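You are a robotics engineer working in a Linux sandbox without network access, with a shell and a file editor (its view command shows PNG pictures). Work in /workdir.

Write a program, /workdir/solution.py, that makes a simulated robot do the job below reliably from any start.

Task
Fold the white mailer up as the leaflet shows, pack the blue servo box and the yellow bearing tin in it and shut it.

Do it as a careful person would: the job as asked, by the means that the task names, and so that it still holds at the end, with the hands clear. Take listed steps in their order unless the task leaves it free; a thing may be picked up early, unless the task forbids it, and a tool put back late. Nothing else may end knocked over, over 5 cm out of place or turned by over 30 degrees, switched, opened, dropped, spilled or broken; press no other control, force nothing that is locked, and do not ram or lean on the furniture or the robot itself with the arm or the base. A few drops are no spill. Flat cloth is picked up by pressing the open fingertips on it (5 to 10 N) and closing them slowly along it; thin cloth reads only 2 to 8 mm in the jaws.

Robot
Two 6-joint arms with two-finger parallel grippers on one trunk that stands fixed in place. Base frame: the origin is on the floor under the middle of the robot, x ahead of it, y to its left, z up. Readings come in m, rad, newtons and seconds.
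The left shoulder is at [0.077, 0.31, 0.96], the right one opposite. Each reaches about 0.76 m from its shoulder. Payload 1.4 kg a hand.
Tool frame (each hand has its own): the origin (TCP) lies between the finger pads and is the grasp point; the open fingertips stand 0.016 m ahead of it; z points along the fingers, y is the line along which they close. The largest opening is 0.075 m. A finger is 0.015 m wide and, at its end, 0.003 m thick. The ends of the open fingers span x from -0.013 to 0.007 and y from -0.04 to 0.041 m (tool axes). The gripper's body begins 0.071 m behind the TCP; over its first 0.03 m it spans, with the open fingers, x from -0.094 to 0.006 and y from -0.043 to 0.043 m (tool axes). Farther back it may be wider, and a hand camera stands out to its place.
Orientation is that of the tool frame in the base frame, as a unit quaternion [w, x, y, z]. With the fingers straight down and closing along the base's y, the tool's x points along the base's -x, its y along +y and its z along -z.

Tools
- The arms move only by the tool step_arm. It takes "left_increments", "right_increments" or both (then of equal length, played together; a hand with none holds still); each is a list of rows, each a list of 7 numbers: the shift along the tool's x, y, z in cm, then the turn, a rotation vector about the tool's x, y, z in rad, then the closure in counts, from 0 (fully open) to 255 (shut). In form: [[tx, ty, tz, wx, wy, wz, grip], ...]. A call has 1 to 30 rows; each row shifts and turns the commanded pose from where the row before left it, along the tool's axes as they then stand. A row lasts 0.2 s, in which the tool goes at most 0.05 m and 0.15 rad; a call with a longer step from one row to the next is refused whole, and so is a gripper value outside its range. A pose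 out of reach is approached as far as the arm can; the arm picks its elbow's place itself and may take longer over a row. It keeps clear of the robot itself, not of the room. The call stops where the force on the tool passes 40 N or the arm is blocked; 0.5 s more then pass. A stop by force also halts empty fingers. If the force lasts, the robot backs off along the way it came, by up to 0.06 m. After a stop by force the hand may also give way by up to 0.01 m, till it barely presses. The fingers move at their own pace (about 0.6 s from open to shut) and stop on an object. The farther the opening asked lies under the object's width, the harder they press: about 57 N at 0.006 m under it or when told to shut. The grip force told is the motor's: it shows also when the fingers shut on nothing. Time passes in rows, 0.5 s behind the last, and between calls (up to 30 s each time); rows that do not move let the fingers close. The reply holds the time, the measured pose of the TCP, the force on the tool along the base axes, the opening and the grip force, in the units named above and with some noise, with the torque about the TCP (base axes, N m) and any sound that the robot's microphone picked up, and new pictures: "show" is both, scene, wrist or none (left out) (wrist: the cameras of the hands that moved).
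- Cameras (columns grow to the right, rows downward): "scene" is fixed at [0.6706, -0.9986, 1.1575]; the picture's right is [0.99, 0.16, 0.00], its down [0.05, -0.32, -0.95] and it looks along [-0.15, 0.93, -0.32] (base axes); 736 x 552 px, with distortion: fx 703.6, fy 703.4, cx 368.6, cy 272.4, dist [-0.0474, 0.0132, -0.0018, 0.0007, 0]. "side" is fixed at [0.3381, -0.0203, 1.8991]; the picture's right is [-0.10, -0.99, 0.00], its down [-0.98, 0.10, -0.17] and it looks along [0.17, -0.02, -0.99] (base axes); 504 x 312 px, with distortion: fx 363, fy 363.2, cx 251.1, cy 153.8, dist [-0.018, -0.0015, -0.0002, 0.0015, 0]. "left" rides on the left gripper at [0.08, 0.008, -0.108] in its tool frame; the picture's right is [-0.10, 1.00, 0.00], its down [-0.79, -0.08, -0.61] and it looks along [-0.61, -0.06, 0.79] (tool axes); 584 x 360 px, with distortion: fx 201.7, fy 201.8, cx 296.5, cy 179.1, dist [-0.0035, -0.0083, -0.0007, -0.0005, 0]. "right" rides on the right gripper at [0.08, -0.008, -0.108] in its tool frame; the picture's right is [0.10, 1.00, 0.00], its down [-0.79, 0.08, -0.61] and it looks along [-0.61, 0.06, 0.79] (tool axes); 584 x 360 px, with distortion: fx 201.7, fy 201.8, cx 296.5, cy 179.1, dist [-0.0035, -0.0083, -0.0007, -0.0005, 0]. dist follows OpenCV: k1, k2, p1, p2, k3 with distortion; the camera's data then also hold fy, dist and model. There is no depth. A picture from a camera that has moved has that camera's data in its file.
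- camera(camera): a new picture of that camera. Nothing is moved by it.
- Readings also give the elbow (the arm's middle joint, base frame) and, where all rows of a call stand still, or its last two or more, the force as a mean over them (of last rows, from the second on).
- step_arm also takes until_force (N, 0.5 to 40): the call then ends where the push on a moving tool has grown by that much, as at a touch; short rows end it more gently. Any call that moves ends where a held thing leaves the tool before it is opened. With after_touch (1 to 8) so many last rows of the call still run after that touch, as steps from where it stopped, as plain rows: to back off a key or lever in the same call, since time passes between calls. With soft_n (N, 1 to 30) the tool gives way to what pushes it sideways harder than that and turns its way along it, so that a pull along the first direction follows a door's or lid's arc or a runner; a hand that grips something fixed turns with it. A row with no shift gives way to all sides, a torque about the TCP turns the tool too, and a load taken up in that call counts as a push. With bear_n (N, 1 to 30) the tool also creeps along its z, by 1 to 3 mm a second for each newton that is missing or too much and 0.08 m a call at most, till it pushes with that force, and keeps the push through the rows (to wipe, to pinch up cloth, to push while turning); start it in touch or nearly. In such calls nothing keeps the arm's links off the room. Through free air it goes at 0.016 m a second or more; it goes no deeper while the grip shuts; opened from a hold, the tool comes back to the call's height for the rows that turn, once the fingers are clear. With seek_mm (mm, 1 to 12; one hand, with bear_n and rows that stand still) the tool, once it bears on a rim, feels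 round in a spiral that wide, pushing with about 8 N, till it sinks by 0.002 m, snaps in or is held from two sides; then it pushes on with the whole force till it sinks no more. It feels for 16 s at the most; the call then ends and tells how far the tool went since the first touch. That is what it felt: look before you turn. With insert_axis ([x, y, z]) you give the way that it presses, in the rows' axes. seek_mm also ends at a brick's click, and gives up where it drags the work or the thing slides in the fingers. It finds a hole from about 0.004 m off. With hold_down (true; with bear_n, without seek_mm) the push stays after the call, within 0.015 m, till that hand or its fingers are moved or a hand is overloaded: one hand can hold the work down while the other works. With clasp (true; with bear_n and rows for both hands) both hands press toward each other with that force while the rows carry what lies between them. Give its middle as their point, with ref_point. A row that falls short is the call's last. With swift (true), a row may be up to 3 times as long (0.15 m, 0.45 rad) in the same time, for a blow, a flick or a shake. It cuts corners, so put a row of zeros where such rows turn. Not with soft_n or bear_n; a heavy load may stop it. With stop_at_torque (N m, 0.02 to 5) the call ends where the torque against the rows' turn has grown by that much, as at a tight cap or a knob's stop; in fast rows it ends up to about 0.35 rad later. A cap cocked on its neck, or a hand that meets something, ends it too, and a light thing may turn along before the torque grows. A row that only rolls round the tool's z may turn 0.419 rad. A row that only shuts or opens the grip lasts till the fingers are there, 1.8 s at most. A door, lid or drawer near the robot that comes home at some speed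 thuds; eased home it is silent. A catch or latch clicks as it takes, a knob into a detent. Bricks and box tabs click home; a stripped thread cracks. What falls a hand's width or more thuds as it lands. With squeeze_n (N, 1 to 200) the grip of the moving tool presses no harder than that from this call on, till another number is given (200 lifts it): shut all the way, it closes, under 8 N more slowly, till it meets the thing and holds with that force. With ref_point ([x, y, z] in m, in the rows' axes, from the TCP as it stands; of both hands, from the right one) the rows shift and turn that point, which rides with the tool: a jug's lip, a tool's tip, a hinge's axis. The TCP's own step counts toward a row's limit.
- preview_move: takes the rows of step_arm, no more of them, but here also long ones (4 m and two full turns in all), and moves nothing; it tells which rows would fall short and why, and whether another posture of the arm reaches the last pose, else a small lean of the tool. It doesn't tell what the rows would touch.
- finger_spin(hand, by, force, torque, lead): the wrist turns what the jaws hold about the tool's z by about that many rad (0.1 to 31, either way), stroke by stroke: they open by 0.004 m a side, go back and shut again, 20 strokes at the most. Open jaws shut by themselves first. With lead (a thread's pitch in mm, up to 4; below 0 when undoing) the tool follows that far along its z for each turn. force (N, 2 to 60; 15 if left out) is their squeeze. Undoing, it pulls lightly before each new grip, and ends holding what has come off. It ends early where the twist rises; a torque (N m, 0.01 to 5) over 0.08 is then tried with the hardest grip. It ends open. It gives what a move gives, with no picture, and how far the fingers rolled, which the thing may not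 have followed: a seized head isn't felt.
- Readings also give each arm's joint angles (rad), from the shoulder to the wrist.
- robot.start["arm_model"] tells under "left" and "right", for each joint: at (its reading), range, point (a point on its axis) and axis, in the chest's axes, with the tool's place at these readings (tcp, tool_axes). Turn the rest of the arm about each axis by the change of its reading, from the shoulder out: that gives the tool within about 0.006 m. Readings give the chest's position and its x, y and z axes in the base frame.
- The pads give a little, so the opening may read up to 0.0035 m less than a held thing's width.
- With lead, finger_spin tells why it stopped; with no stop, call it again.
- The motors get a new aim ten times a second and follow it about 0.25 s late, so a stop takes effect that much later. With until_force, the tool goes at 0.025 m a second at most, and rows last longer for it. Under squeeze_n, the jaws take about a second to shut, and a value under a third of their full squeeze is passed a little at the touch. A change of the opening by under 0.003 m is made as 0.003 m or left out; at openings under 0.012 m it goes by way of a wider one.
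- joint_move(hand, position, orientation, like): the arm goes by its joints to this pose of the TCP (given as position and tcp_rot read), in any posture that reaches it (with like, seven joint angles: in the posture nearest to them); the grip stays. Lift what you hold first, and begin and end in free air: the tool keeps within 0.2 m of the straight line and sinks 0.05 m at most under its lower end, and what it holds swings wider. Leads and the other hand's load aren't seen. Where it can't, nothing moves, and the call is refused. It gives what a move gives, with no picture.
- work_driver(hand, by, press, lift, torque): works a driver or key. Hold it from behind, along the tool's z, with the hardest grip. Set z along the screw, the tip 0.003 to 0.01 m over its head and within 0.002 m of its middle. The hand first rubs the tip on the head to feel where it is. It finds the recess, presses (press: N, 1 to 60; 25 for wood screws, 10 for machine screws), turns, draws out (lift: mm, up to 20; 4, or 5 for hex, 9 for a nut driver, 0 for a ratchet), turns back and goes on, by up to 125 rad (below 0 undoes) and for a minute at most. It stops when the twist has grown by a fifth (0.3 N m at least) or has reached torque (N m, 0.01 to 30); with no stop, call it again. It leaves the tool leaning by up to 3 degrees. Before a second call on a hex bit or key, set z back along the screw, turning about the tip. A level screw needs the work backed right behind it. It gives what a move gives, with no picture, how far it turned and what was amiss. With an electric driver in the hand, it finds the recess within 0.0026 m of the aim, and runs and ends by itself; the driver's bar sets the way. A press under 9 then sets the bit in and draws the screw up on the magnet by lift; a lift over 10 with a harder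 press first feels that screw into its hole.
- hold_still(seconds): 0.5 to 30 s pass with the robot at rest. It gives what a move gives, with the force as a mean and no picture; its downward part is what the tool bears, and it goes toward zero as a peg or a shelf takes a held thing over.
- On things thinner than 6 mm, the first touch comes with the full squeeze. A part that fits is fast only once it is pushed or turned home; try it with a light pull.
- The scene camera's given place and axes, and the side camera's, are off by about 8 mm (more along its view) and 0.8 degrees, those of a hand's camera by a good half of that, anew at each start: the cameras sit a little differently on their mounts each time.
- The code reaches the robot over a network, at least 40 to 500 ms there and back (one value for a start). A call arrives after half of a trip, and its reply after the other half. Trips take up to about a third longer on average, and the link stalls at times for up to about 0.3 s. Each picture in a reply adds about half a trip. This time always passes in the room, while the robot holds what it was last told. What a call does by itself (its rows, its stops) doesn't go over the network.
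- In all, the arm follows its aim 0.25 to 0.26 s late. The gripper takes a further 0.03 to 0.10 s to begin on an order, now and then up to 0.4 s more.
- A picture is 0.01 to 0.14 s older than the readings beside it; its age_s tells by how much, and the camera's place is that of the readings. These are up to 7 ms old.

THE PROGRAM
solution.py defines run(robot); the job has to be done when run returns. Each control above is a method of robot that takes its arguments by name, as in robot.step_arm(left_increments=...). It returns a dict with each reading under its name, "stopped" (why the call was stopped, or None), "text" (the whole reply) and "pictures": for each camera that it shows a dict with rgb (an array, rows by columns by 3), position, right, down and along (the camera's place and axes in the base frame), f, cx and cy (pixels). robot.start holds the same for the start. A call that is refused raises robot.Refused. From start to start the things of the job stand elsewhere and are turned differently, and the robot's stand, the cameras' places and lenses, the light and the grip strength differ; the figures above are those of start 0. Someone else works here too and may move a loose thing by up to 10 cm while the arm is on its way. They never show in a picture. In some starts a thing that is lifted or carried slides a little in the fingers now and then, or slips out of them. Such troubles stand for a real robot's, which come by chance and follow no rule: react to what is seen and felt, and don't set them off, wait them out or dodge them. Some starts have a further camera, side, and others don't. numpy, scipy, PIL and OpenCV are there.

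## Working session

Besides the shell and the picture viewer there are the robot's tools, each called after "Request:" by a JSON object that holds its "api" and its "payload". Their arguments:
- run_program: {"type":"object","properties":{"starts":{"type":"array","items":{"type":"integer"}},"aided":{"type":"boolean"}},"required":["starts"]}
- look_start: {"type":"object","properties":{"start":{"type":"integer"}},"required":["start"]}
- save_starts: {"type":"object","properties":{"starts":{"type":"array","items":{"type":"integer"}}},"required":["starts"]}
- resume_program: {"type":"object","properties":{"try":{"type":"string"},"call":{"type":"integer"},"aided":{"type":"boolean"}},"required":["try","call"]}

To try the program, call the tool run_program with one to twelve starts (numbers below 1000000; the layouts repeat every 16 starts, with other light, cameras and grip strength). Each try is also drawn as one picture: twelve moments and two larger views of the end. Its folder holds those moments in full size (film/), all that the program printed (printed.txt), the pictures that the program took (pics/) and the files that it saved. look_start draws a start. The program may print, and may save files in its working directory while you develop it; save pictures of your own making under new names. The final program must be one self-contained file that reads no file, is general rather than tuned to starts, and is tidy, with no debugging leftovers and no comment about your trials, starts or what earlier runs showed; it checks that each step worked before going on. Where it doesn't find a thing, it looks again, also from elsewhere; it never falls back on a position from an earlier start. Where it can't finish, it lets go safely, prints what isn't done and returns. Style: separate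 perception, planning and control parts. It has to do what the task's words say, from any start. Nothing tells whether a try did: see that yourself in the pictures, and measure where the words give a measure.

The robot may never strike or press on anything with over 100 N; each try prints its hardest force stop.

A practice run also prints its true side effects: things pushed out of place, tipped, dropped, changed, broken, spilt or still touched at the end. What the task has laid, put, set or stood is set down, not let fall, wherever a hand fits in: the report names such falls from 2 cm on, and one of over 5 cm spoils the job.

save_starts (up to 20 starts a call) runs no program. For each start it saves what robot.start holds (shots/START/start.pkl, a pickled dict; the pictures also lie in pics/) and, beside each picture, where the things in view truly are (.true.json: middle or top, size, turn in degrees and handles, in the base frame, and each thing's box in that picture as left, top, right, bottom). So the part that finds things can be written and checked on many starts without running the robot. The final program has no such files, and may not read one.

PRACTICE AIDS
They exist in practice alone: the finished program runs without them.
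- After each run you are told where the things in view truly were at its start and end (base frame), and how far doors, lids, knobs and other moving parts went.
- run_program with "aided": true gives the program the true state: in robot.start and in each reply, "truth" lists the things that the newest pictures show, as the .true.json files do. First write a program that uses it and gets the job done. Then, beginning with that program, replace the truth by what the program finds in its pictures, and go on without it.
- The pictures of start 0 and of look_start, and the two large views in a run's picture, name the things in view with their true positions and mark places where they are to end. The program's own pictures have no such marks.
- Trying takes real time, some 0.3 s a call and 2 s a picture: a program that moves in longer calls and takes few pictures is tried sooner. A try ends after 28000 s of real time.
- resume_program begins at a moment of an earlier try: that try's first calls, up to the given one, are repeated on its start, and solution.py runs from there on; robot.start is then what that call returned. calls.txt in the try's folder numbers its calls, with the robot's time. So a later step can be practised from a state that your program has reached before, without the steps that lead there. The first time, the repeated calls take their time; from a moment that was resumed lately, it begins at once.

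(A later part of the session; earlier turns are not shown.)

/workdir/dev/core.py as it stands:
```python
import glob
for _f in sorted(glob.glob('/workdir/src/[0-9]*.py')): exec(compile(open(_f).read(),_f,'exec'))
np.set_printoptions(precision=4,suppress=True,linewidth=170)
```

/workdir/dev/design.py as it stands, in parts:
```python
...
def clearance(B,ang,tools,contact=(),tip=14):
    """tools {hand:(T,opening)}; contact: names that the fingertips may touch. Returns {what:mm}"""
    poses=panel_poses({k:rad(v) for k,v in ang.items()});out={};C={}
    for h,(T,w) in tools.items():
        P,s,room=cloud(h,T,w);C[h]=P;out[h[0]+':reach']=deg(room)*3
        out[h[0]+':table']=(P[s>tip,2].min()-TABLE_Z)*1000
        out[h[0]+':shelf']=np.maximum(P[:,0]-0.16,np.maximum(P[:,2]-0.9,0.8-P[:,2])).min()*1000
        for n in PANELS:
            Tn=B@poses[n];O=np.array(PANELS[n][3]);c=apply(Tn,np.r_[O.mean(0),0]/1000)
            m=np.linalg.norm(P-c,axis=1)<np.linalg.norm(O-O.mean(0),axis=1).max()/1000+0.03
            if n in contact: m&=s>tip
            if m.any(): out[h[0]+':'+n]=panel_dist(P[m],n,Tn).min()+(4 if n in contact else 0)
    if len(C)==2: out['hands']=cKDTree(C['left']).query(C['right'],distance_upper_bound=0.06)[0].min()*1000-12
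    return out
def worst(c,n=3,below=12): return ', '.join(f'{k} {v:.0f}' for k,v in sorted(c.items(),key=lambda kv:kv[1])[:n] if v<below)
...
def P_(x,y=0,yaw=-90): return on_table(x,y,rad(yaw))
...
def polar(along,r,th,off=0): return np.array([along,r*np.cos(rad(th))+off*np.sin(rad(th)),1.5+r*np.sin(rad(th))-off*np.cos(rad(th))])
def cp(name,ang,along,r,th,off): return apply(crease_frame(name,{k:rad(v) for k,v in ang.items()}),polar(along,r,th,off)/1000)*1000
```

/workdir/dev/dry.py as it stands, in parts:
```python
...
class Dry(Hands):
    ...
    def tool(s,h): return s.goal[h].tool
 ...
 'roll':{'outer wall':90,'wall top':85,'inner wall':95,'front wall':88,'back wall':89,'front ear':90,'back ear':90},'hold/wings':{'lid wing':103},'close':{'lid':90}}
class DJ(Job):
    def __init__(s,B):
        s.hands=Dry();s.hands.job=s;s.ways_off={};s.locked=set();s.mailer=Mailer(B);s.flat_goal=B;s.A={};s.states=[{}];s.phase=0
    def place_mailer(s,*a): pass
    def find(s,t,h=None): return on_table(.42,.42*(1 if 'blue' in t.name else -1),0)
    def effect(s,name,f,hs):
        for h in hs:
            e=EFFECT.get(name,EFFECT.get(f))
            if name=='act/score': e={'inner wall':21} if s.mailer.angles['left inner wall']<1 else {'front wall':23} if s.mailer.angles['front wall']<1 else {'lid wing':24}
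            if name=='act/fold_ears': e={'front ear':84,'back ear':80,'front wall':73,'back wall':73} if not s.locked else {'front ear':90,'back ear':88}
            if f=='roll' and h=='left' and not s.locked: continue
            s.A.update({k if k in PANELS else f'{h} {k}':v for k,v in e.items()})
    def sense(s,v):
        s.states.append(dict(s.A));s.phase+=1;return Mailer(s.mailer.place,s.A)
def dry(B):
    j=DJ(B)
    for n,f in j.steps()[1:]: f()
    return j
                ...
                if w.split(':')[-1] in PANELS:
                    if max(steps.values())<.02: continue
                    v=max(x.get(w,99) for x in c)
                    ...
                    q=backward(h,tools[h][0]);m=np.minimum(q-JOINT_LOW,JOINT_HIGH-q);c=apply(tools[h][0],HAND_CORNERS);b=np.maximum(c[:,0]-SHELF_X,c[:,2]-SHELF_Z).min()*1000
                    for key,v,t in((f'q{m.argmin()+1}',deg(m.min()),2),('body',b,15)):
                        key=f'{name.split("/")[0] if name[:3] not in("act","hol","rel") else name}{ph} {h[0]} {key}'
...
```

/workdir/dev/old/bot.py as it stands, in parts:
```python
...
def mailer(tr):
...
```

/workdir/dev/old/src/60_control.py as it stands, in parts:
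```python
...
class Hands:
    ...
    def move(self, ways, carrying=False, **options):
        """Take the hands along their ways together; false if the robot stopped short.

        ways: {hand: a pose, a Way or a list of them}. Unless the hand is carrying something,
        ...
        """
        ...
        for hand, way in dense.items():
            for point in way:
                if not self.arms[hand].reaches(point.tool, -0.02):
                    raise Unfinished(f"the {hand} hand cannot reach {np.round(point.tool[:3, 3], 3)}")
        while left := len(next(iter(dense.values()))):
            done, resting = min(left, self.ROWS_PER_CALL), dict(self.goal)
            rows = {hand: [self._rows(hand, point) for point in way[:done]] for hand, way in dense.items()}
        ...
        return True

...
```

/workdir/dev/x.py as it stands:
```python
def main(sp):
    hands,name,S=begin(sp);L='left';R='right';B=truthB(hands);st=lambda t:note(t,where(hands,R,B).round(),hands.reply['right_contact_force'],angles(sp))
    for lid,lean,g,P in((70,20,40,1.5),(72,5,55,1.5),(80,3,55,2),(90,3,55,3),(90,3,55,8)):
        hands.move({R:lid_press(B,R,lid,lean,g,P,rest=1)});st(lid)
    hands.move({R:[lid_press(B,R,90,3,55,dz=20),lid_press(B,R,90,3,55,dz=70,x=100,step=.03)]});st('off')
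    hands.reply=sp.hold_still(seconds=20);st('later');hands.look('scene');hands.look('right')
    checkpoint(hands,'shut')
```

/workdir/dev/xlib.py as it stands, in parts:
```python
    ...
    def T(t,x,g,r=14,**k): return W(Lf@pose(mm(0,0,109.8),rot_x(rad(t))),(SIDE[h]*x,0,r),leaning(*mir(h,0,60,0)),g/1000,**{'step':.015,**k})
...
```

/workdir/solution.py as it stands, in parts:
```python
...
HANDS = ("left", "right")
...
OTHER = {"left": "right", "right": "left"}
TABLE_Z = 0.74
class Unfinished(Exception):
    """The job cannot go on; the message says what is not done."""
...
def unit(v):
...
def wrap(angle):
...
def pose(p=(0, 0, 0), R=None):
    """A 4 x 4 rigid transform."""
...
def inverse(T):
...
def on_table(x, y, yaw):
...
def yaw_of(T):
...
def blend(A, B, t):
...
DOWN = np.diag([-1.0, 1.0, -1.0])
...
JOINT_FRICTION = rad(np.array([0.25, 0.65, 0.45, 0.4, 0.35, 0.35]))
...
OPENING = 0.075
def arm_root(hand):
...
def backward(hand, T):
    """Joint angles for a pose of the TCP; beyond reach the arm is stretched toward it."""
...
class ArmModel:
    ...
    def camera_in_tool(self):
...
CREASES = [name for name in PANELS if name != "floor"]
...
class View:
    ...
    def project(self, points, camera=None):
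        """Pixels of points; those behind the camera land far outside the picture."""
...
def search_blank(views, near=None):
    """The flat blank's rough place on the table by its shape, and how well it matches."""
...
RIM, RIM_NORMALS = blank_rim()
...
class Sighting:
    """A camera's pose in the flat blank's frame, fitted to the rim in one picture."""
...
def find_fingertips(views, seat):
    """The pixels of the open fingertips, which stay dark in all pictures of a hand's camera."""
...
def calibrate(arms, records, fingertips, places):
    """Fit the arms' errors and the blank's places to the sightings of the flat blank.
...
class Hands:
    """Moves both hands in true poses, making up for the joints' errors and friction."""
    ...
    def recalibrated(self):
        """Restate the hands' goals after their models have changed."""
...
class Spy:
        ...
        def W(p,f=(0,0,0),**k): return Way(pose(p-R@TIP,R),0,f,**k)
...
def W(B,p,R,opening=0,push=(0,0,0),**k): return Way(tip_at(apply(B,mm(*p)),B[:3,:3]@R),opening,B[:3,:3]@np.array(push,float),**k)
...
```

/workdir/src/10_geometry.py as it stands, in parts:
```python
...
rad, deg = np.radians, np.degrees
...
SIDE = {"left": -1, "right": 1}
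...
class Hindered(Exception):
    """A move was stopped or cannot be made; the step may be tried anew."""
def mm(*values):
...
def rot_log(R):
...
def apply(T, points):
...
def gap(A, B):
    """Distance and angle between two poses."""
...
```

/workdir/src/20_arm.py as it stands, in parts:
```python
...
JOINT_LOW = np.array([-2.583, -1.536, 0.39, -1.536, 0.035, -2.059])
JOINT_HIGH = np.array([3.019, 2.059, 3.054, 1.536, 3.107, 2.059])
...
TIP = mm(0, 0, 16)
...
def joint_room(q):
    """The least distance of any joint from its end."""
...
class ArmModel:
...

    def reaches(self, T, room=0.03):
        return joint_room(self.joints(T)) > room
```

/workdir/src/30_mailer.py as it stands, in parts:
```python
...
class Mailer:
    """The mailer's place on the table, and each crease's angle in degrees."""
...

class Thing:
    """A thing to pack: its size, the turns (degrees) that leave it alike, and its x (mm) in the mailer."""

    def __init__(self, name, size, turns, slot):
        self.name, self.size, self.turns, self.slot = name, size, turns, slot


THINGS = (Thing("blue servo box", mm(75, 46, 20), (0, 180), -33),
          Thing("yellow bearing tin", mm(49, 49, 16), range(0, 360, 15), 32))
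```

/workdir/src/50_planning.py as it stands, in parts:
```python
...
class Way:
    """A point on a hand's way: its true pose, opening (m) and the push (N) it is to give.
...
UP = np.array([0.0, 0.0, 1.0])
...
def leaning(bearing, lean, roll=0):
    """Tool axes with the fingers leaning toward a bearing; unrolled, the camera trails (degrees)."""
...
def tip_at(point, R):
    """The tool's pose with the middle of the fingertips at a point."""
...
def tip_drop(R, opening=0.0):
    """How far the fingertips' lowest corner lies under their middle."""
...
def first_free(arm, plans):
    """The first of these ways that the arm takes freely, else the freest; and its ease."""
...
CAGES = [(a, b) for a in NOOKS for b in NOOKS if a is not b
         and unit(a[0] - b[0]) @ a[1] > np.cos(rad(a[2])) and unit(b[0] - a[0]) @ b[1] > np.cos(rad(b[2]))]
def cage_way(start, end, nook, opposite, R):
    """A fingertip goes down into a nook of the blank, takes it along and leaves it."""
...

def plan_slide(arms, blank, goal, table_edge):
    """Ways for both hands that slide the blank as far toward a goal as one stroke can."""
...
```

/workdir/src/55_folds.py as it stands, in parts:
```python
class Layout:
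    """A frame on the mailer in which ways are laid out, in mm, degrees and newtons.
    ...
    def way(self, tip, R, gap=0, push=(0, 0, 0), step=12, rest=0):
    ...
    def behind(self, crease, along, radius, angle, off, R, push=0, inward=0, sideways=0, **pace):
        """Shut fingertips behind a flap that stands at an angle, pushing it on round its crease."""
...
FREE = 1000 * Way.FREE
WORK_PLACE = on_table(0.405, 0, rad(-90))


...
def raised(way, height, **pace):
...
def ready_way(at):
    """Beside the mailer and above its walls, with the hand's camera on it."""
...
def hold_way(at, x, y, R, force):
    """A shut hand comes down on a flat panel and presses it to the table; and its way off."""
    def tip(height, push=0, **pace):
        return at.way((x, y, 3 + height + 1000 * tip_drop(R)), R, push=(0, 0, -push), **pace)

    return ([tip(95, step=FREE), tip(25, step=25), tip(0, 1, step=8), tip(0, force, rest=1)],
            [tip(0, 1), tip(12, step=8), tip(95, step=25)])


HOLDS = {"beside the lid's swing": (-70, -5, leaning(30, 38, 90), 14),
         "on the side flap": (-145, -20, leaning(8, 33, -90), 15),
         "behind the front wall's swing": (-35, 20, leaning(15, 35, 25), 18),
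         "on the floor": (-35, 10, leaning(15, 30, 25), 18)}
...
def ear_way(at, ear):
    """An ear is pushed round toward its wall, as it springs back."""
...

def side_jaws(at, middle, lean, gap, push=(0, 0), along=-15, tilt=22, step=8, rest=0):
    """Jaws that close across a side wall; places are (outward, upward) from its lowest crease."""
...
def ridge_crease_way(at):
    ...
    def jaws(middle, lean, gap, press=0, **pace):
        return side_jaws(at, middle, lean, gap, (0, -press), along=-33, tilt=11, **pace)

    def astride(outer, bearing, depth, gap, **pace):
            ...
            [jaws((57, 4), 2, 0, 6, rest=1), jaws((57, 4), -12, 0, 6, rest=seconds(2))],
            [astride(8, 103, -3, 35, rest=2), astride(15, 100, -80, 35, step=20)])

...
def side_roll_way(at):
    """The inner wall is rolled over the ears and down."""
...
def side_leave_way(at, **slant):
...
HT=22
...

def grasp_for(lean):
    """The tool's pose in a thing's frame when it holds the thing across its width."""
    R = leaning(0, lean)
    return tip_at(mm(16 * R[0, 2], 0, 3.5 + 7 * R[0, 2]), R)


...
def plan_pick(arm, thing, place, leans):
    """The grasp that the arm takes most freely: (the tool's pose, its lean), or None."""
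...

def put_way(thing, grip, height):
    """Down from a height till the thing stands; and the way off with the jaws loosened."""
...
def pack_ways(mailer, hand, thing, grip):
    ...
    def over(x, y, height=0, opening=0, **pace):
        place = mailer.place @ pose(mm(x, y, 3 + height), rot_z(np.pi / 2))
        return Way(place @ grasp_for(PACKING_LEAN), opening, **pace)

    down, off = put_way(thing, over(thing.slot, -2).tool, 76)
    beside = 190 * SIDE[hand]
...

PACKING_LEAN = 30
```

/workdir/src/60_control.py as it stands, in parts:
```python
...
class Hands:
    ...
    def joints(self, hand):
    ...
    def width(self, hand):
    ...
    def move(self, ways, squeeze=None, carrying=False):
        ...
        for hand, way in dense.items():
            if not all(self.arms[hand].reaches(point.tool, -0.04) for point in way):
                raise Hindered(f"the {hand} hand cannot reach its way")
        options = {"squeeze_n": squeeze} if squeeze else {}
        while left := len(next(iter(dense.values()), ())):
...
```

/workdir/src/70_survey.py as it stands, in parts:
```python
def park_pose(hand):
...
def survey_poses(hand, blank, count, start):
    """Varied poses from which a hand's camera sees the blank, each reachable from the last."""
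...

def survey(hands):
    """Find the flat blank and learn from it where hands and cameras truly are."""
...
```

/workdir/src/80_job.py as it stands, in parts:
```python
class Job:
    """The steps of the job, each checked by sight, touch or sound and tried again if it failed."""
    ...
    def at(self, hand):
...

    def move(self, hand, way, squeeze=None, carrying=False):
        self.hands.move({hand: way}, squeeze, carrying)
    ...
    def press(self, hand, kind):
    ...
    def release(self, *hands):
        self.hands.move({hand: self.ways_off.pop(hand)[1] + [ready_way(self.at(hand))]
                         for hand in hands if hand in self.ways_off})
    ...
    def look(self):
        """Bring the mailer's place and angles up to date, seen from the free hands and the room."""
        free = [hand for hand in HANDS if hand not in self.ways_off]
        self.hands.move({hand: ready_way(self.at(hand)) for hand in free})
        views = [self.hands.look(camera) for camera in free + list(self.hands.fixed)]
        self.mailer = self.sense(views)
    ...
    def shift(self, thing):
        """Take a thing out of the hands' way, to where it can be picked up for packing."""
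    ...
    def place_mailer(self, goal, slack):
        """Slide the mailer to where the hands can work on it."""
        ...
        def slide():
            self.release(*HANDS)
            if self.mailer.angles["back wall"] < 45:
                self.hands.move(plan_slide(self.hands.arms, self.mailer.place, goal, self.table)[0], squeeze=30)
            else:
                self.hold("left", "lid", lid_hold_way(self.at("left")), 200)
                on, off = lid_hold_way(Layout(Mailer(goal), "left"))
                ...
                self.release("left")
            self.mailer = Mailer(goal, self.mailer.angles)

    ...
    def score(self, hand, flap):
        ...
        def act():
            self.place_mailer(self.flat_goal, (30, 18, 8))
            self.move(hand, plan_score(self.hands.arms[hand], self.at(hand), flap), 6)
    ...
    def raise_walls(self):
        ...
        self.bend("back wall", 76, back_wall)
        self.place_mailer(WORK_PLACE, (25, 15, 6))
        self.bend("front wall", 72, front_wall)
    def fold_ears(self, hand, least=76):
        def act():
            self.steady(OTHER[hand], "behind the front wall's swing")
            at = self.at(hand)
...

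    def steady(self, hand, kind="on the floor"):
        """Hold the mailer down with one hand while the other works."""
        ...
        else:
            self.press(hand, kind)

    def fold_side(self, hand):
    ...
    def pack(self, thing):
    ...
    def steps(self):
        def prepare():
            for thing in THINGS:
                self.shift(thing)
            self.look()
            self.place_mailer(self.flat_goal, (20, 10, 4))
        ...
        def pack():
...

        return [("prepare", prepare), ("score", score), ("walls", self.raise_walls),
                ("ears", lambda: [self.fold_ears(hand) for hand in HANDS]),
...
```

View /tmp/a.png

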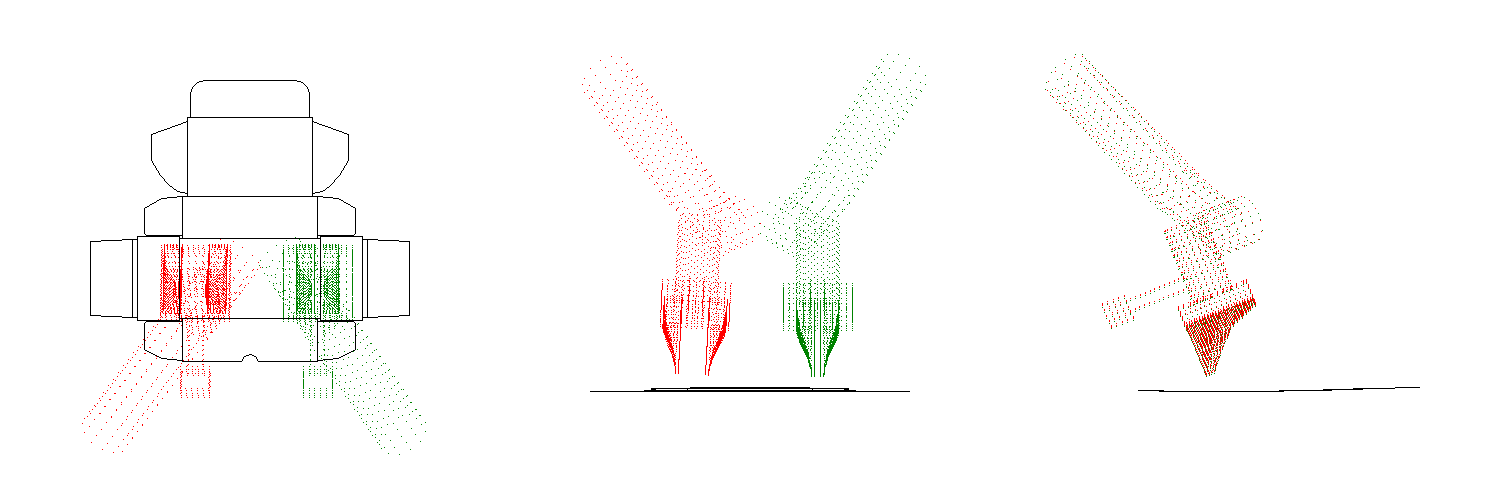

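```bash
cd /workdir; sed -i 's/panel_poses({k:rad(v) for k,v in ang.items()})/panel_poses(ang)/; s/crease_frame(name,{k:rad(v) for k,v in ang.items()})/crease_frame(name,ang)/' dev/design.py
python3 - <<'E'
p='/workdir/src/55_folds.py';s=open(p).read()
s=s.replace("tilt=HT","tilt=38").replace("HT=22\n","")
s=s.replace("*HOLDS","*HOLDS").replace('''(-70, -5, leaning(30, 38, 90), 14)''','''(-70, -5, leaning(30, 38, 84), 14)''')
open(p,'w').write(s)
p='/workdir/src/20_arm.py';s=open(p).read()
a=s.index("    def reaches(")
s=s[:a]+'''    def within_reach(self, T):
        """The pose itself or, past a joint's end, the nearest one with the fingertips in place."""
        q, low, high = self.joints(T), JOINT_LOW + 0.02, JOINT_HIGH - 0.02
        if joint_room(q) > 0.02:
            return T

        def misfit(q):
            near = self.tool(q)
            return np.concatenate([30 * (apply(near, TIP) - apply(T, TIP)), rot_log(near[:3, :3].T @ T[:3, :3])])

        start = np.clip(q, low + 0.001, high - 0.001)
        return self.tool(least_squares(misfit, start, bounds=(low, high), max_nfev=15).x)


'''
open(p,'w').write(s)
p='/workdir/src/60_control.py';s=open(p).read()
s=s.replace('''            if not all(self.arms[hand].reaches(point.tool, -0.04) for point in way):
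                raise Hindered(f"the {hand} hand cannot reach its way")
''','''            for point in way:
                wanted, point.tool = point.tool, self.arms[hand].within_reach(point.tool)
                if gap(wanted, point.tool)[1] > rad(14):
                    raise Hindered(f"the {hand} hand cannot reach its way")
''')
open(p,'w').write(s)
p='/workdir/dev/dry.py';s=open(p).read()
s=s.replace("for key,v,t in((f'q{m.argmin()+1}',deg(m.min()),2),('body',b,15)):","for key,v,t in((f'q{m.argmin()+1}',-deg(gap(tools[h][0],j.hands.arms[h].within_reach(tools[h][0]))[1]),-3),('body',b,12)):")
open(p,'w').write(s)
E
grep -n "reaches" src/*; cd dev; (python3 dry.py clear "(.40,0,-90)" | grep -v '{}') & python3 dry.py reach "[(.40,0,-90),(.385,0,-90),(.425,0,-90),(.40,.02,-90),(.40,-.02,-90),(.40,0,-84),(.40,0,-96)]"; wait
```

```text
src/55_folds.py:75:# inner finger stays behind, the place along it, and how far the flap reaches out from it.
(0.4, 0, -90) {}
(0.385, 0, -90) {'front_wall6 l body': (7, 2), 'pack15 l body': (10, 2), 'pack16 r body': (10, 2)}
(0.425, 0, -90) {'lift_lid4 l q3': (-3, 19), 'back_wall5 l q3': (-3, 0)}
(0.4, 0.02, -90) {}
(0.4, -0.02, -90) {}
(0.4, 0, -84) {'front_wall6 l body': (7, 2), 'pack15 l body': (10, 2), 'close19 r q4': (-3, 1)}
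(0.4, 0, -96) {'lift_lid4 l q3': (-6, 19), 'back_wall5 l q3': (-6, 0), 'pack16 r body': (10, 2)}
rows 2227
act/score ['r'] 86 {'r:right outer wall': (0, 11)}
act/score ['l'] 81 {'l:left outer wall': (0, 11)}
act/score ['l'] 89 {'l:floor': (-1, 11), 'l:table': (7, 11)}
act/score ['l'] 83 {'l:lid': (-1, 11), 'l:table': (3, 11)}
back_wall ['l'] 129 {'l:left lid wing': (-1, 18)}
hold/press ['r'] 26 {'r:tuck flap': (-1, 0), 'r:lid': (6, 1)}
front_wall ['l'] 65 {'hands': (5, 11)}
act/fold_ears ['l'] 112 {'l:left front ear': (8, 25)}
crease ['r'] 63 {'r:right inner wall': (-1, 3), 'r:right front ear': (8, 3), 'r:right outer wall': (8, 3)}
hold/roll ['l'] 44 {'l:left lid wing': (8, 3)}
crease ['l'] 63 {'l:left lid wing': (-1, 3), 'l:left inner wall': (-1, 3), 'l:tuck flap': (0, 3), 'l:left outer wall': (8, 3)}
look/fold_side ['l'] 11 {'l:left lid wing': (9, 0)}
roll/fold_side ['l'] 80 {'l:left lid wing': (-1, 1)}
look/fold_side ['l', 'r'] 10 {'l:tuck flap': (3, 0)}
pack/pack ['l'] 44 {'l:lid': (3, 0), 'l:left lid wing': (3, 0), 'l:floor': (4, 0), 'l:tuck flap': (4, 4), 'l:left wall top': (5, 0)}
pack/pack ['r'] 47 {'r:lid': (3, 0), 'r:right lid wing': (3, 0), 'r:floor': (4, 0), 'r:tuck flap': (4, 4), 'r:right wall top': (5, 0)}
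crease_tuck ['r'] 64 {'r:tuck flap': (5, 9)}
hold/wings ['l'] 45 {'l:left lid wing': (8, 1)}
```

```bash
cd /workdir; python3 - <<'E'
p='/workdir/src/55_folds.py';s=open(p).read()
s=s.replace('''    def tip(height, push=0, **pace):
        return at.way((x, y, 3 + height + 1000 * tip_drop(R)), R, push=(0, 0, -push), **pace)

    return ([tip(95, step=FREE), tip(25, step=25), tip(0, 1, step=8), tip(0, force, rest=1)],
            [tip(0, 1), tip(12, step=8), tip(95, step=25)])''','''    def tip(height, push=0, y=y, **pace):
        return at.way((x, y, 3 + height + 1000 * tip_drop(R)), R, push=(0, 0, -push), **pace)

    return ([tip(95, y=-25, step=FREE), tip(25, step=25), tip(0, 1, step=8), tip(0, force, rest=1)],
            [tip(0, 1), tip(12, step=8), tip(95, y=-25, step=25)])''')
s=s.replace("astride(15, 100, -80, 35, step=20)])","side_jaws(at, (66, 100), 5, 35, along=-45, step=20)])")
s=s.replace('''def grasp_for(lean):
    """The tool's pose in a thing's frame when it holds the thing across its width."""
    R = leaning(0, lean)
    return tip_at(mm(16 * R[0, 2], 0, 3.5 + 7 * R[0, 2]), R)
''','''def grasp_for(thing, lean):
    """The tool's pose in a thing's frame when it holds the thing across its width."""
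    R = leaning(0, lean)
    return tip_at(mm(thing.grip + 11 * R[0, 2], 0, 4 + 6 * R[0, 2]), R)
''').replace("grasp_for(lean)","grasp_for(thing, lean)").replace("grasp_for(PACKING_LEAN)","grasp_for(thing, PACKING_LEAN)")
a=s.index("    down, off = put_way(thing, over(");b=s.index("PACKING_LEAN = 30")
s=s[:a]+'''    (x, y), beside = thing.slot, 190 * SIDE[hand]
    down, off = put_way(thing, over(x, y).tool, 76)
    return ([raised(Way(grip, 0), 22, step=0.012), over(beside, y - 35, 20), over(beside, y - 35, 82, step=0.025),
             over(x, y - 35, 80, step=0.025), *down],
            [*off, over(x, y - 50, 92, off[0].opening)])


'''+s[b:].replace("= 30","= 32")
open(p,'w').write(s)
p='/workdir/src/80_job.py';s=open(p).read()
s=s.replace("grasp_for(lean)","grasp_for(thing, lean)")
open(p,'w').write(s)
p='/workdir/src/30_mailer.py';s=open(p).read()
a=s.index("class Thing:")
s=s[:a]+'''class Thing:
    """A thing to pack.

    turns (degrees) leave it alike, grip (mm) is where along it the jaws take it, and slot (mm)
    is its place in the mailer.
    """

    def __init__(self, name, size, turns, grip, slot):
        self.name, self.size, self.turns, self.grip, self.slot = name, size, turns, grip, slot


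THINGS = (Thing("blue servo box", mm(75, 46, 20), (0, 180), -9, (-33, 3)),
          Thing("yellow bearing tin", mm(49, 49, 16), range(0, 360, 15), 0, (32, -6)))


'''
open(p,'w').write(s)
p='/workdir/dev/dry.py';s=open(p).read()
s=s.replace("if max(steps.values())<.02: continue","if max(steps.values())<.02 and not(any(t in w for t in('lid','tuck')) and 5<ph<17): continue")
open(p,'w').write(s)
E
cd dev; python3 dry.py clear "(.40,0,-90)" | grep -v '{}' | tail -n +7
```

```text
hold/press ['r'] 27 {'r:tuck flap': (-1, 3), 'r:lid': (3, 2), 'r:right lid wing': (7, 2)}
front_wall ['l'] 65 {'hands': (5, 11)}
act/fold_ears ['l'] 112 {'l:left lid wing': (-1, 24), 'l:left front ear': (8, 25)}
crease ['r'] 63 {'r:right inner wall': (5, 3), 'r:right outer wall': (8, 3)}
hold/roll ['l'] 44 {'l:left lid wing': (7, 5)}
crease ['l'] 63 {'l:tuck flap': (-1, 1), 'l:lid': (-1, 1), 'l:left lid wing': (-1, 3), 'l:left inner wall': (5, 3), 'l:left outer wall': (8, 3)}
roll/fold_side ['l'] 80 {'l:left lid wing': (-1, 1), 'l:tuck flap': (2, 0)}
look/fold_side ['l', 'r'] 10 {'l:tuck flap': (3, 0)}
pack/pack ['l'] 42 {'l:floor': (4, 0), 'l:left wall top': (5, 0), 'l:left inner wall': (5, 0), 'l:left front ear': (9, 0)}
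pack/pack ['r'] 46 {'r:floor': (4, 0), 'r:right wall top': (4, 0), 'r:right inner wall': (4, 0), 'r:right front ear': (8, 0)}
crease_tuck ['r'] 64 {'r:tuck flap': (5, 9)}
hold/wings ['l'] 45 {'l:left lid wing': (8, 1)}
```

```bash
cd /workdir; cat > /tmp/t.py <<'E'
import sys;sys.path.insert(0,'/workdir/dev')
from design import *
import core
M=Mailer(P_(.40),{'left outer wall':36});L=Layout(M,'left');R=Layout(M,'right')
def cl(ws,A,keys=('lid','tuck flap','left lid wing')):
    C=[clearance(M.place,A,{'left':(w.tool,w.opening)}) for w in ws]
    return ' | '.join(' '.join('%2d'%min(40,c.get('l:'+k,40)) for c in C) for k in keys)
A={'front wall':88,'back wall':89,'left lid wing':24}
for al,t in((-15,22),(-24,22),(-20,27),(-24,27)):
    core.side_jaws.__defaults__=((0,0),al,t,8,0)
    print(al,t,cl(side_roll_way(L)+side_leave_way(L),A),'front',cl(side_roll_way(L)+side_leave_way(L),A,('front wall',)))
for al,t in((-33,11),(-36,18),(-38,22)):
    print(al,t,cl([side_jaws(L,(57,4),l,0,along=al,tilt=t) for l in(16,2,-12)]+[side_jaws(L,(57,4),-12,35,along=al,tilt=t)],A))
M=Mailer(P_(.40),{'front wall':78,'back wall':80,'left front ear':-8,'left back ear':-8});L=Layout(M,'left');R=Layout(M,'right')
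for k in("on the floor","behind the front wall's swing"):
    H=hold_way(R,*HOLDS[k])[0][-1]
    print(k,[round(min(99,clearance(M.place,M.angles,{"left":(w.tool,w.opening),"right":(H.tool,0)})["hands"])) for e in('front ear','back ear') for w in ear_way(L,e)],worst(clearance(M.place,{'front wall':150,'back wall':85},{"right":(H.tool,0)}),4,30))
E
python3 /tmp/t.py
```

```text
-15 22 16 10  9  9  9  9  9 22 | 18 14 11  4  4  2  2 10 |  0 -1 -1 -1 -1 -1 -1 24 front 32 28 25 19 16 13 17 40
-24 22 23 19 18 18 18 18 18 28 | 25 22 18 13 12 11 11 19 |  1  0  0  3 -1  0  0 30 front 24 20 16 10  7  5  9 40
-20 27 29 23 23 23 23 23 23 35 | 30 25 32 27 26 25 25 24 |  7  3  3  8  2  3  2 34 front 26 21 17 10  6  3  8 40
-24 27 33 27 27 27 27 27 27 38 | 34 28 36 31 30 29 29 28 | 10  7  7 11  6  7  6 37 front 23 18 14  6  3  0  5 40
-33 11 40 19  0  0 | 40  9  4  4 |  1 -1 -1 -1
-36 18 40 32 12 12 | 40 28  8  8 |  5  7  7  7
-38 22 40 40 28 28 | 40 40 23 23 | 13 14 14 15
on the floor [99, 99, 99, 99, 99, 99, 99, 47, 34, 24, 45, 99, 99, 99, 99, 99, 99, 99, 99, 99, 99, 99, 99, 99, 44, 99, 99, 99] r:front wall -1, r:tuck flap -1, r:floor -0, r:lid 12
behind the front wall's swing [99, 99, 99, 99, 99, 99, 99, 99, 42, 32, 99, 99, 99, 99, 99, 99, 99, 99, 99, 99, 99, 99, 99, 99, 99, 99, 99, 99] r:tuck flap -1, r:floor -0, r:front wall 3, r:lid 3
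```

```bash
cd /workdir; python3 - <<'E'
p='/workdir/src/55_folds.py';s=open(p).read()
s=s.replace("along=-15, tilt=22, step=8","along=-19, tilt=24, step=8").replace("along=-33, tilt=11","along=-36, tilt=17")
s=s.replace("WORK_PLACE = on_table(0.405, 0, rad(-90))\n","")
s=s.replace('''def put_way(''','''def parking(arm, thing, place, mailer, table):
    """Where a thing should lie while the mailer is folded; None if it may stay."""
    side = np.sign(place[1, 3])
    if abs(place[1, 3]) > 0.395 and plan_pick(arm, thing, place, [PACKING_LEAN]):
        return None
    x, y = (v.ravel() for v in np.meshgrid(np.arange(0.34, 0.52, 0.01), side * np.arange(0.36, 0.49, 0.01)))
    spots = np.column_stack([x, y, np.full(len(x), TABLE_Z)])
    to_blank = np.linalg.norm(spots[:, None] - apply(mailer.place, RIM), axis=2).min(1)
    crowded = np.maximum(0.06 - table.room(spots), 0) + np.maximum(0.07 - to_blank, 0)
    cost = 20 * crowded + 5 * np.maximum(0.42 - abs(y), 0) + np.linalg.norm(spots - place[:3, 3], axis=1)
    spot = spots[cost.argmin()]
    return on_table(*spot[:2], np.arctan2(*(spot - arm_root(arm.hand))[1::-1]))


def put_way(''')
open(p,'w').write(s)
p='/workdir/src/50_planning.py';s=open(p).read()
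a=s.index("def plan_slide")
s=s[:a]+'''def work_place(table, x, flat=False):
    """The mailer square before the robot, about x ahead: on the table, its lid short of what stands behind."""
    xs = np.arange(0.31, 0.44, 0.005)
    needs = [(-0.045, y) for y in (-0.09, 0.09)] + [(0.28, y) for y in (-0.07, 0, 0.07) if flat]
    crowded = sum(np.maximum(0.012 - table.room(np.column_stack([xs + dx, 0 * xs + y])), 0) for dx, y in needs)
    return on_table(xs[np.argmin(10 * crowded + abs(xs - x))], 0, rad(-90))


def sweeps_clear(table, start, end):
    """Whether the blank's far rim meets nothing on its way."""
    rims = np.array([apply(blend(start, end, t), RIM) for t in np.linspace(0, 1, 6)])
    rooms = np.where(rims[..., 0] > 0.5, table.room(rims), 1).min(1)
    return rooms[1:].min() >= min(rooms[0], 0.004) - 0.004


def plan_slide(arms, blank, goal, table):
    """Ways for both hands that slide the blank as far toward a goal as one stroke can; and where it ends."""
    turn = gap(blank, goal)[1]
    parts = np.array([1, 0.7, 0.5, 0.3, 0.15]) * min(1, rad(65) / (turn + 1e-9))
    ends = [pose(mm(-nearer, 0, 0)) @ blend(blank, goal, part) for part in parts for nearer in (0, 20, 45)]
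    for end in sorted(ends, key=lambda end: not sweeps_clear(table, blank, end)):
        choices = []
        for cage in CAGES:
            spots = np.array([apply(blend(blank, end, t), [nook[0] for nook in cage]) for t in (0, 0.5, 1)])
            if table.room(spots).min() < 0.02 or (spots[:, 0, 1] - spots[:, 1, 1]).min() < 0.14:
                continue
            ways, cost = {}, sum(70 - nook[2] for nook in cage) / 200 + 0.05 * unit(cage[0][1] + cage[1][1] + UP)[1]**2
            for hand, nook, opposite, spot in zip(HANDS, cage, cage[::-1], spots[1]):
                bearing = deg(np.arctan2(*(spot - arm_root(hand))[1::-1]))
                ways[hand], score = first_free(arms[hand], (
                    cage_way(blank, end, nook, opposite, leaning(bearing, lean, roll * SIDE[hand]))
                    for lean in (0, 7, 14, 20) for roll in (0, 45, -45, 80, -80)))
                cost += 1 + ways[hand][0].tool[2, 2] if score >= 1 else np.inf
            choices.append((cost, ways))
        if choices and min(cost for cost, _ in choices) < np.inf:
            return min(choices, key=lambda choice: choice[0])[1], end
    raise Unfinished("sliding the blank into reach")


'''
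open(p,'w').write(s)

p='/workdir/src/70_survey.py';s=open(p).read()
a=s.index("def survey(hands)")
s=s[:a]+'''def sight_blank(hands):
    """The flat blank's rough place, and the room's cameras' pictures and sightings of it."""
    views = {name: hands.look(name) for name in hands.cameras if name not in HANDS}
    blank, match = search_blank(views.values())
    if match < 0.2:
        blank, match = search_blank([*views.values(), *map(hands.look, HANDS)])
    if match < 0.2:
        raise Unfinished("finding the flat mailer")
    sightings = {name: Sighting(view, search_blank([view], blank)[0]) for name, view in views.items()}
    return blank, views, {name: seen for name, seen in sightings.items() if seen.count}


def has_moved(views, before, after):
    """Whether the blank lies elsewhere in the pictures of the room's cameras."""
    shifts = [np.linalg.norm(views[name].project(RIM, before[name].camera) - views[name].project(RIM, after[name].camera), axis=1).mean()
              for name in before if name in after]
    return max(shifts, default=0) > 1.2


def look_round(hands, hand, blank):
    """Pictures of the blank from many poses of one hand, with the joints' readings and headings."""
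    shots, lags = [], []
    hover = pose((0.33, -0.2 * SIDE[hand], 0.9), DOWN)
    hands.move({hand: hover})
    for tool in survey_poses(hand, blank, 8, hover):
        hands.move({hand: Way(tool, rest=1)})
        shots.append((hands.look(hand), hands.joints(hand), hands.heading[hand].copy()))
        lags.append((backward(hand, hands.command[hand]) - hands.joints(hand)) * hands.heading[hand])
    hands.friction[hand] = (np.median(lags, 0) + JOINT_FRICTION) / 2
    hands.move({hand: [hover, park_pose(hand)]})
    return shots


def survey(hands):
    """Find the flat blank and learn from it where hands and cameras truly are.

    Returns the blank's place and all the pictures taken, with their true poses.
    """
    hands.move({hand: Way(park_pose(hand), OPENING) for hand in HANDS})
    blank, views, sightings = sight_blank(hands)
    places, records, fingertips, shots = [blank], [], {}, {}
    for hand in HANDS:
        for _ in range(3):
            shots[hand], before = look_round(hands, hand, places[-1]), sightings
            blank, views, sightings = sight_blank(hands)
            if not has_moved(views, before, sightings):
                break
            places.append(blank)
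        for view, q, heading in shots[hand]:
            seen = Sighting(view, search_blank([view], places[-1])[0])
            if seen.count:
                records.append((hand, q, heading, seen, len(places) - 1))
        pixels = find_fingertips([view for view, *_ in shots[hand]], hands.arms[hand].seat)
        if pixels is not None:
            fingertips[hand] = (shots[hand][0][0], pixels)
    places, misfits = calibrate(hands.arms, records, fingertips, places)
    note("misfits", np.round(misfits, 1), len(places), list(fingertips), {k: v.count for k, v in sightings.items()})
    hands.recalibrated()
    for name, seen in sightings.items():
        hands.fixed[name] = views[name].pose = places[-1] @ seen.camera
    for hand, arm in hands.arms.items():
        for view, q, heading in shots[hand]:
            view.pose = arm.tool(q, heading) @ arm.camera_in_tool()
    pictures = [view for hand in HANDS for view, *_ in shots[hand]] + [views[name] for name in sightings]
    return places[-1], pictures + [hands.look(hand) for hand in HANDS]


'''
open(p,'w').write(s)

p='/workdir/src/80_job.py';s=open(p).read()
s=s.replace("self.place_mailer(WORK_PLACE, (25, 15, 6))","self.place_mailer(work_place(self.table, 0.40), (18, 13, 5))")
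s=s.replace('''self.steady(OTHER[hand], "behind the front wall's swing")''','''self.steady(OTHER[hand])''')
s=s.replace('''    def steady(self, hand, kind="on the floor"):''','''    def steady(self, hand):''').replace('''        else:
            self.press(hand, kind)''','''        elif self.ways_off.get(hand, (None,))[0] != "behind the front wall's swing":
            self.press(hand, "on the floor")''')
s=s.replace("self.flat_goal","work_place(self.table, 0.39, flat=True)")
s=s.replace('''        def prepare():
            for thing in THINGS:
                self.shift(thing)
''','''        def start():
            place, views = survey(self.hands)
            self.mailer, self.table = Mailer(place), self.map_table(views)

        def prepare():
            for thing in THINGS:
                self.shift(thing)
''').replace('''return [("prepare"''','''return [("survey", start), ("prepare"''')
s=s.replace('''            if self.mailer.angles["back wall"] < 45:
                self.hands.move(plan_slide(self.hands.arms, self.mailer.place, goal, self.table)[0], squeeze=30)
            else:
''','''            end = goal
            if self.mailer.angles["back wall"] < 45:
                ways, end = plan_slide(self.hands.arms, self.mailer.place, goal, self.table)
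                self.hands.move(ways, squeeze=30)
            else:
''').replace("self.mailer = Mailer(goal, self.mailer.angles)","self.mailer = Mailer(end, self.mailer.angles)")
s=s.replace('''        self.hands.move({hand: ready_way(self.at(hand)) for hand in free})
''','''        self.hands.move({hand: self.ready(hand) for hand in free})
''').replace("[ready_way(self.at(hand))]","[self.ready(hand)]")
s=s.replace('''    def move(self, hand, way''','''    def ready(self, hand):
        """The hand's resting place beside the mailer; beside where it belongs, if it lies far off."""
        place = on_table(*np.clip(self.mailer.place[:2, 3], (0.37, -0.06), (0.44, 0.06)),
                         np.clip(wrap(yaw_of(self.mailer.place) + np.pi / 2), -0.15, 0.15) - np.pi / 2)
        return ready_way(Layout(Mailer(place), hand))

    def move(self, hand, way''')
open(p,'w').write(s)
p='/workdir/dev/dry.py';s=open(p).read()
s=s.replace("j.steps()[1:]","j.steps()[2:]").replace("s.flat_goal=B;","s.table=Tb();").replace("class DJ(Job):","class Tb:\n    def room(s,p): return np.ones(np.shape(p)[:-1])\nclass DJ(Job):")
open(p,'w').write(s)
E
cat > dev/harness.py <<'E'
# development only
import pickle,glob,os,time,traceback,inspect
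np.set_printoptions(precision=4,suppress=True,linewidth=170)
_LOG=open('log.txt','w');SHOTS=[];CFG=dict(truth=True,stop=None,verbose=False)
def note(*a): print(*a,file=_LOG,flush=True)
SHORT=lambda n:''.join(w[0] for w in n.replace('white mailer ','').split()).upper()
class Spy:
    def __init__(s,robot): s.r=robot;s.start=robot.start;s.n=0;s.Refused=robot.Refused;s.last=robot.start;s.truth={};s.tag='';s._tr(robot.start)
    def _tr(s,r):
        t=r.get('truth')
        if isinstance(t,dict): t=t['things']
        s.fresh={x['name']:x for x in t or []};s.truth.update(s.fresh)
    def __getattr__(s,name):
        f=getattr(s.r,name)
        def g(**k):
            r=f(**k);s.n+=1;s._tr(r)
            if 'time_s' in r: s.last=r
            extra=[l for l in r['text'].split('\n') if l and not any(l.startswith(k) for k in('left_','right_','chest','time_s','left joints allow','right joints allow','taken','stops so far'))]
            if extra or r['stopped']: note('  #%d'%s.n,*[e.split('(the readings')[0].split('; the comm')[0] for e in extra or [r['stopped']]])
            return r
        return g
def pic(v): return dict(rgb=v.rgb,position=v.pose[:3,3],right=v.pose[:3,0],down=v.pose[:3,1],along=v.pose[:3,2],f=v.focal[0],fy=v.focal[1],cx=v.centre[0],cy=v.centre[1],dist=v.distortion)
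def keep(job,kind,views,**more):
    h=job.hands;sp=h.robot
    SHOTS.append(dict(kind=kind,tag=f'{sp.tag} #{sp.n}',pics=[(getattr(v,'name',''),pic(v)) for v in views],truth=dict(sp.truth),tools={k:h.tool(k) for k in HANDS},widths={k:h.width(k) for k in HANDS},W=getattr(h,'W',None),
        prior=job.mailer and (job.mailer.place,dict(job.mailer.angles)),held={k:v[0] for k,v in job.ways_off.items()},**more))
_look=Hands.look
def _look2(self,camera):
    v=_look(self,camera);v.name=camera;return v
Hands.look=_look2
def true_frame(sp,n='white mailer'):
    m=sp.truth[n];return on_table(*m['centre'][:2],rad(m['yaw']))
def true_angles(sp): return {k:sp.truth['white mailer '+k]['now'] for k in CREASES if 'white mailer '+k in sp.truth}
def angles(sp,since={}):
    m=sp.truth.get('white mailer')
    if not m: return ''
    return ' '.join(f'{SHORT(n)}={v:.0f}' for n,v in true_angles(sp).items() if abs(v-since.get(n,0))>2.5)+f' @{m["centre"][0]*1000:.0f},{m["centre"][1]*1000:.0f},{m["yaw"]:.0f}'+(f' tilt {m["tilt"]}' if m.get('tilt') else '')
def where(hands,h,B,tip=TIP): return np.round(apply(inverse(B)@hands.tool(h),tip)*1000).astype(int)
_move=Hands.move;_SEEN={}
def _move2(self,ways,*a,**k):
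    fr=[f.function for f in inspect.stack(0)[1:7] if f.function not in('move','<lambda>','achieve','bend','<dictcomp>')];sp=self.robot
    if fr[0] not in('look','release','hold','press'): sp.tag=fr[0] if fr[0]!='act' else fr[1]
    try: _move(self,ways,*a,**k)
    finally:
        if ways and CFG['verbose'] and hasattr(self,'W') and fr[0]!='look':
            note(f' {sp.n}',fr[0],*[f"{h[0]}{where(self,h,self.W@true_frame(sp))} w{self.width(h)*1000:.0f}/{self.reply[h+'_gripper_force']:.0f}" for h in ways],angles(sp,_SEEN));_SEEN.update(true_angles(sp))
Hands.move=_move2
class StubTable:
    def __init__(s,edge,far): s.edge,s.far=edge,far
    def room(s,p): p=np.asarray(p);return np.minimum(np.minimum(p[...,0]-s.edge,s.far-p[...,0]),np.minimum(.5-p[...,1],p[...,1]+.55))
LAY=[(.485,-.023,.35,.78),(.379,-.068,.24,.72),(.41,.05,.24,.72),(.394,-.128,.25,.72),(.366,-.091,.25,.72),(.458,-.053,.245,.72),(.469,-.124,.255,.72),(.298,.017,.13,.61),(.4,-.18,.21,.68),(.394,-.123,.22,.70),(.431,-.095,.28,.74),(.434,-.181,.245,.72),(.427,.054,.26,.72),(.317,-.038,.19,.66),(.395,-.116,.25,.72),(.341,-.129,.19,.66)]
class DevJob(Job):
    def map_table(self,views):
        sp=self.hands.robot
        if sp.truth:
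            self.hands.W=self.mailer0@inverse(true_frame(sp));note('world shift',np.round((self.mailer0-true_frame(sp))[:2,3]*1000,1),round(deg(yaw_of(self.hands.W)),1))
        keep(self,'survey',views,place=self.mailer0)
        if hasattr(Job,'map_table'): return Job.map_table(self,views)
        t=sp.start['truth'];t=t['things'] if isinstance(t,dict) else t;c=[x for x in t if x['name']=='white mailer'][0]['centre']
        l=min(LAY,key=lambda l:np.hypot(l[0]-c[0],l[1]-c[1]));d=(self.mailer0-true_frame(sp))[0,3];return StubTable(l[2]+d,l[3]+d)
    def sense(self,views):
        sp=self.hands.robot;keep(self,'look',views);old=self.mailer.angles
        note(f'LOOK {sp.n} {sp.tag}:',angles(sp,old))
        return Mailer(self.hands.W@true_frame(sp),{**old,**true_angles(sp)})
    def find(self,thing,hand=None):
        keep(self,'thing',[self.hands.look(c) for c in([hand] if hand else self.hands.cameras)],thing=thing.name);sp=self.hands.robot
        note('find',thing.name,sp.truth[thing.name]['centre'],sp.truth[thing.name]['yaw'])
        return self.hands.W@true_frame(sp,thing.name)
_survey=survey
def survey(hands):
    r=_survey(hands);DevJob.mailer0=r[0];return r
class _P(pickle.Pickler):
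    def persistent_id(s,o):
        if isinstance(o,Spy): return 'spy'
        if isinstance(o,type) and globals().get(o.__name__) is o and o.__module__==Job.__module__: return o.__name__
def dump(job):
    def enc(o):
        if isinstance(o,Spy): return None
        if type(o).__module__==Job.__module__: return ('obj',type(o).__name__,enc({k:v for k,v in o.__dict__.items() if k!='reply'}))
        if isinstance(o,dict): return {k:enc(v) for k,v in o.items()}
        if isinstance(o,(list,tuple)): return type(o)(enc(v) for v in o)
        return o
    return enc(job)
def load(o):
    if isinstance(o,tuple) and len(o)==3 and isinstance(o[0],str) and o[0]=='obj':
        c=globals()[o[1]];x=c.__new__(c);x.__dict__.update(load(o[2]));return x
    if isinstance(o,dict): return {k:load(v) for k,v in o.items()}
    if isinstance(o,(list,tuple)): return type(o)(load(v) for v in o)
    return o
def checkpoint(job,name):
    sp=job.hands.robot;r=job.hands.reply=sp.hold_still(seconds=0.5)
    pickle.dump(dict(job=dump(job),n=sp.n,truth=sp.truth,name=name,key=(r['time_s'],r['left_position'],r['right_position'])),open(f'ck_{name}.pkl','wb'));note(f'== {name} call {sp.n} t={r["time_s"]:.0f}')
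def restore(sp):
    r=sp.start
    if r['time_s']==0: return DevJob(sp),None
    best=None
    for f in glob.glob('/workdir/runs/*/ck_*.pkl'):
        c=pickle.load(open(f,'rb'))
        if 'job' not in c: continue
        k=c['key'];e=abs(k[0]-r['time_s'])*0.001+np.abs(np.r_[k[1],k[2]]-np.r_[r['left_position'],r['right_position']]).sum()-1e-14*os.path.getmtime(f)
        if best is None or e<best[0]: best=(e,c,f)
    e,c,f=best;note('resumed',f,round(e,4));job=load(c['job']);job.hands.robot=sp;job.hands.reply=r;sp.n=c['n'];sp.truth={**c['truth'],**sp.truth};_SEEN.update(true_angles(sp))
    return job,c['name']
def main(sp):
    job,name=restore(sp);steps=job.steps();names=[n for n,_ in steps]
    for n,f in steps[names.index(name)+1 if name else 0:]:
        f();checkpoint(job,n)
        if n==CFG['stop']: break
def run(robot):
    sp=Spy(robot);t=time.time()
    try: main(sp)
    except Exception: note(traceback.format_exc()[-500:])
    finally:
        note('END',angles(sp),'calls',sp.n,'real',round(time.time()-t),'from',time.strftime('%H:%M:%S',time.gmtime(t)));pickle.dump(SHOTS,open('shots.pkl','wb'))
E
cat > dev/mk <<'E'
#!/bin/bash
# dev/mk [experiment.py] : build a development solution.py
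cd /workdir; cat src/[0-9]*.py dev/harness.py $1 > solution.py; python3 -m py_compile solution.py
E
cat > dev/lg <<'E'
#!/bin/bash
# dev/lg [count] [width] [grep -v pattern]
for d in $(ls -d /workdir/runs/* | sort -V | tail -${1:-1}); do echo "#### $(basename $d)"; sed 's/  */ /g;s/\[ /[/g' $d/log.txt | grep -v -E "${3:-zzzz}" | cut -c1-${2:-200}; done
E
echo "CFG.update(verbose=True)" > dev/x.py; dev/mk dev/x.py; cd dev; python3 dry.py reach "[(.40,0,-90)]"
```

```text
(0.4, 0, -90) {}
```

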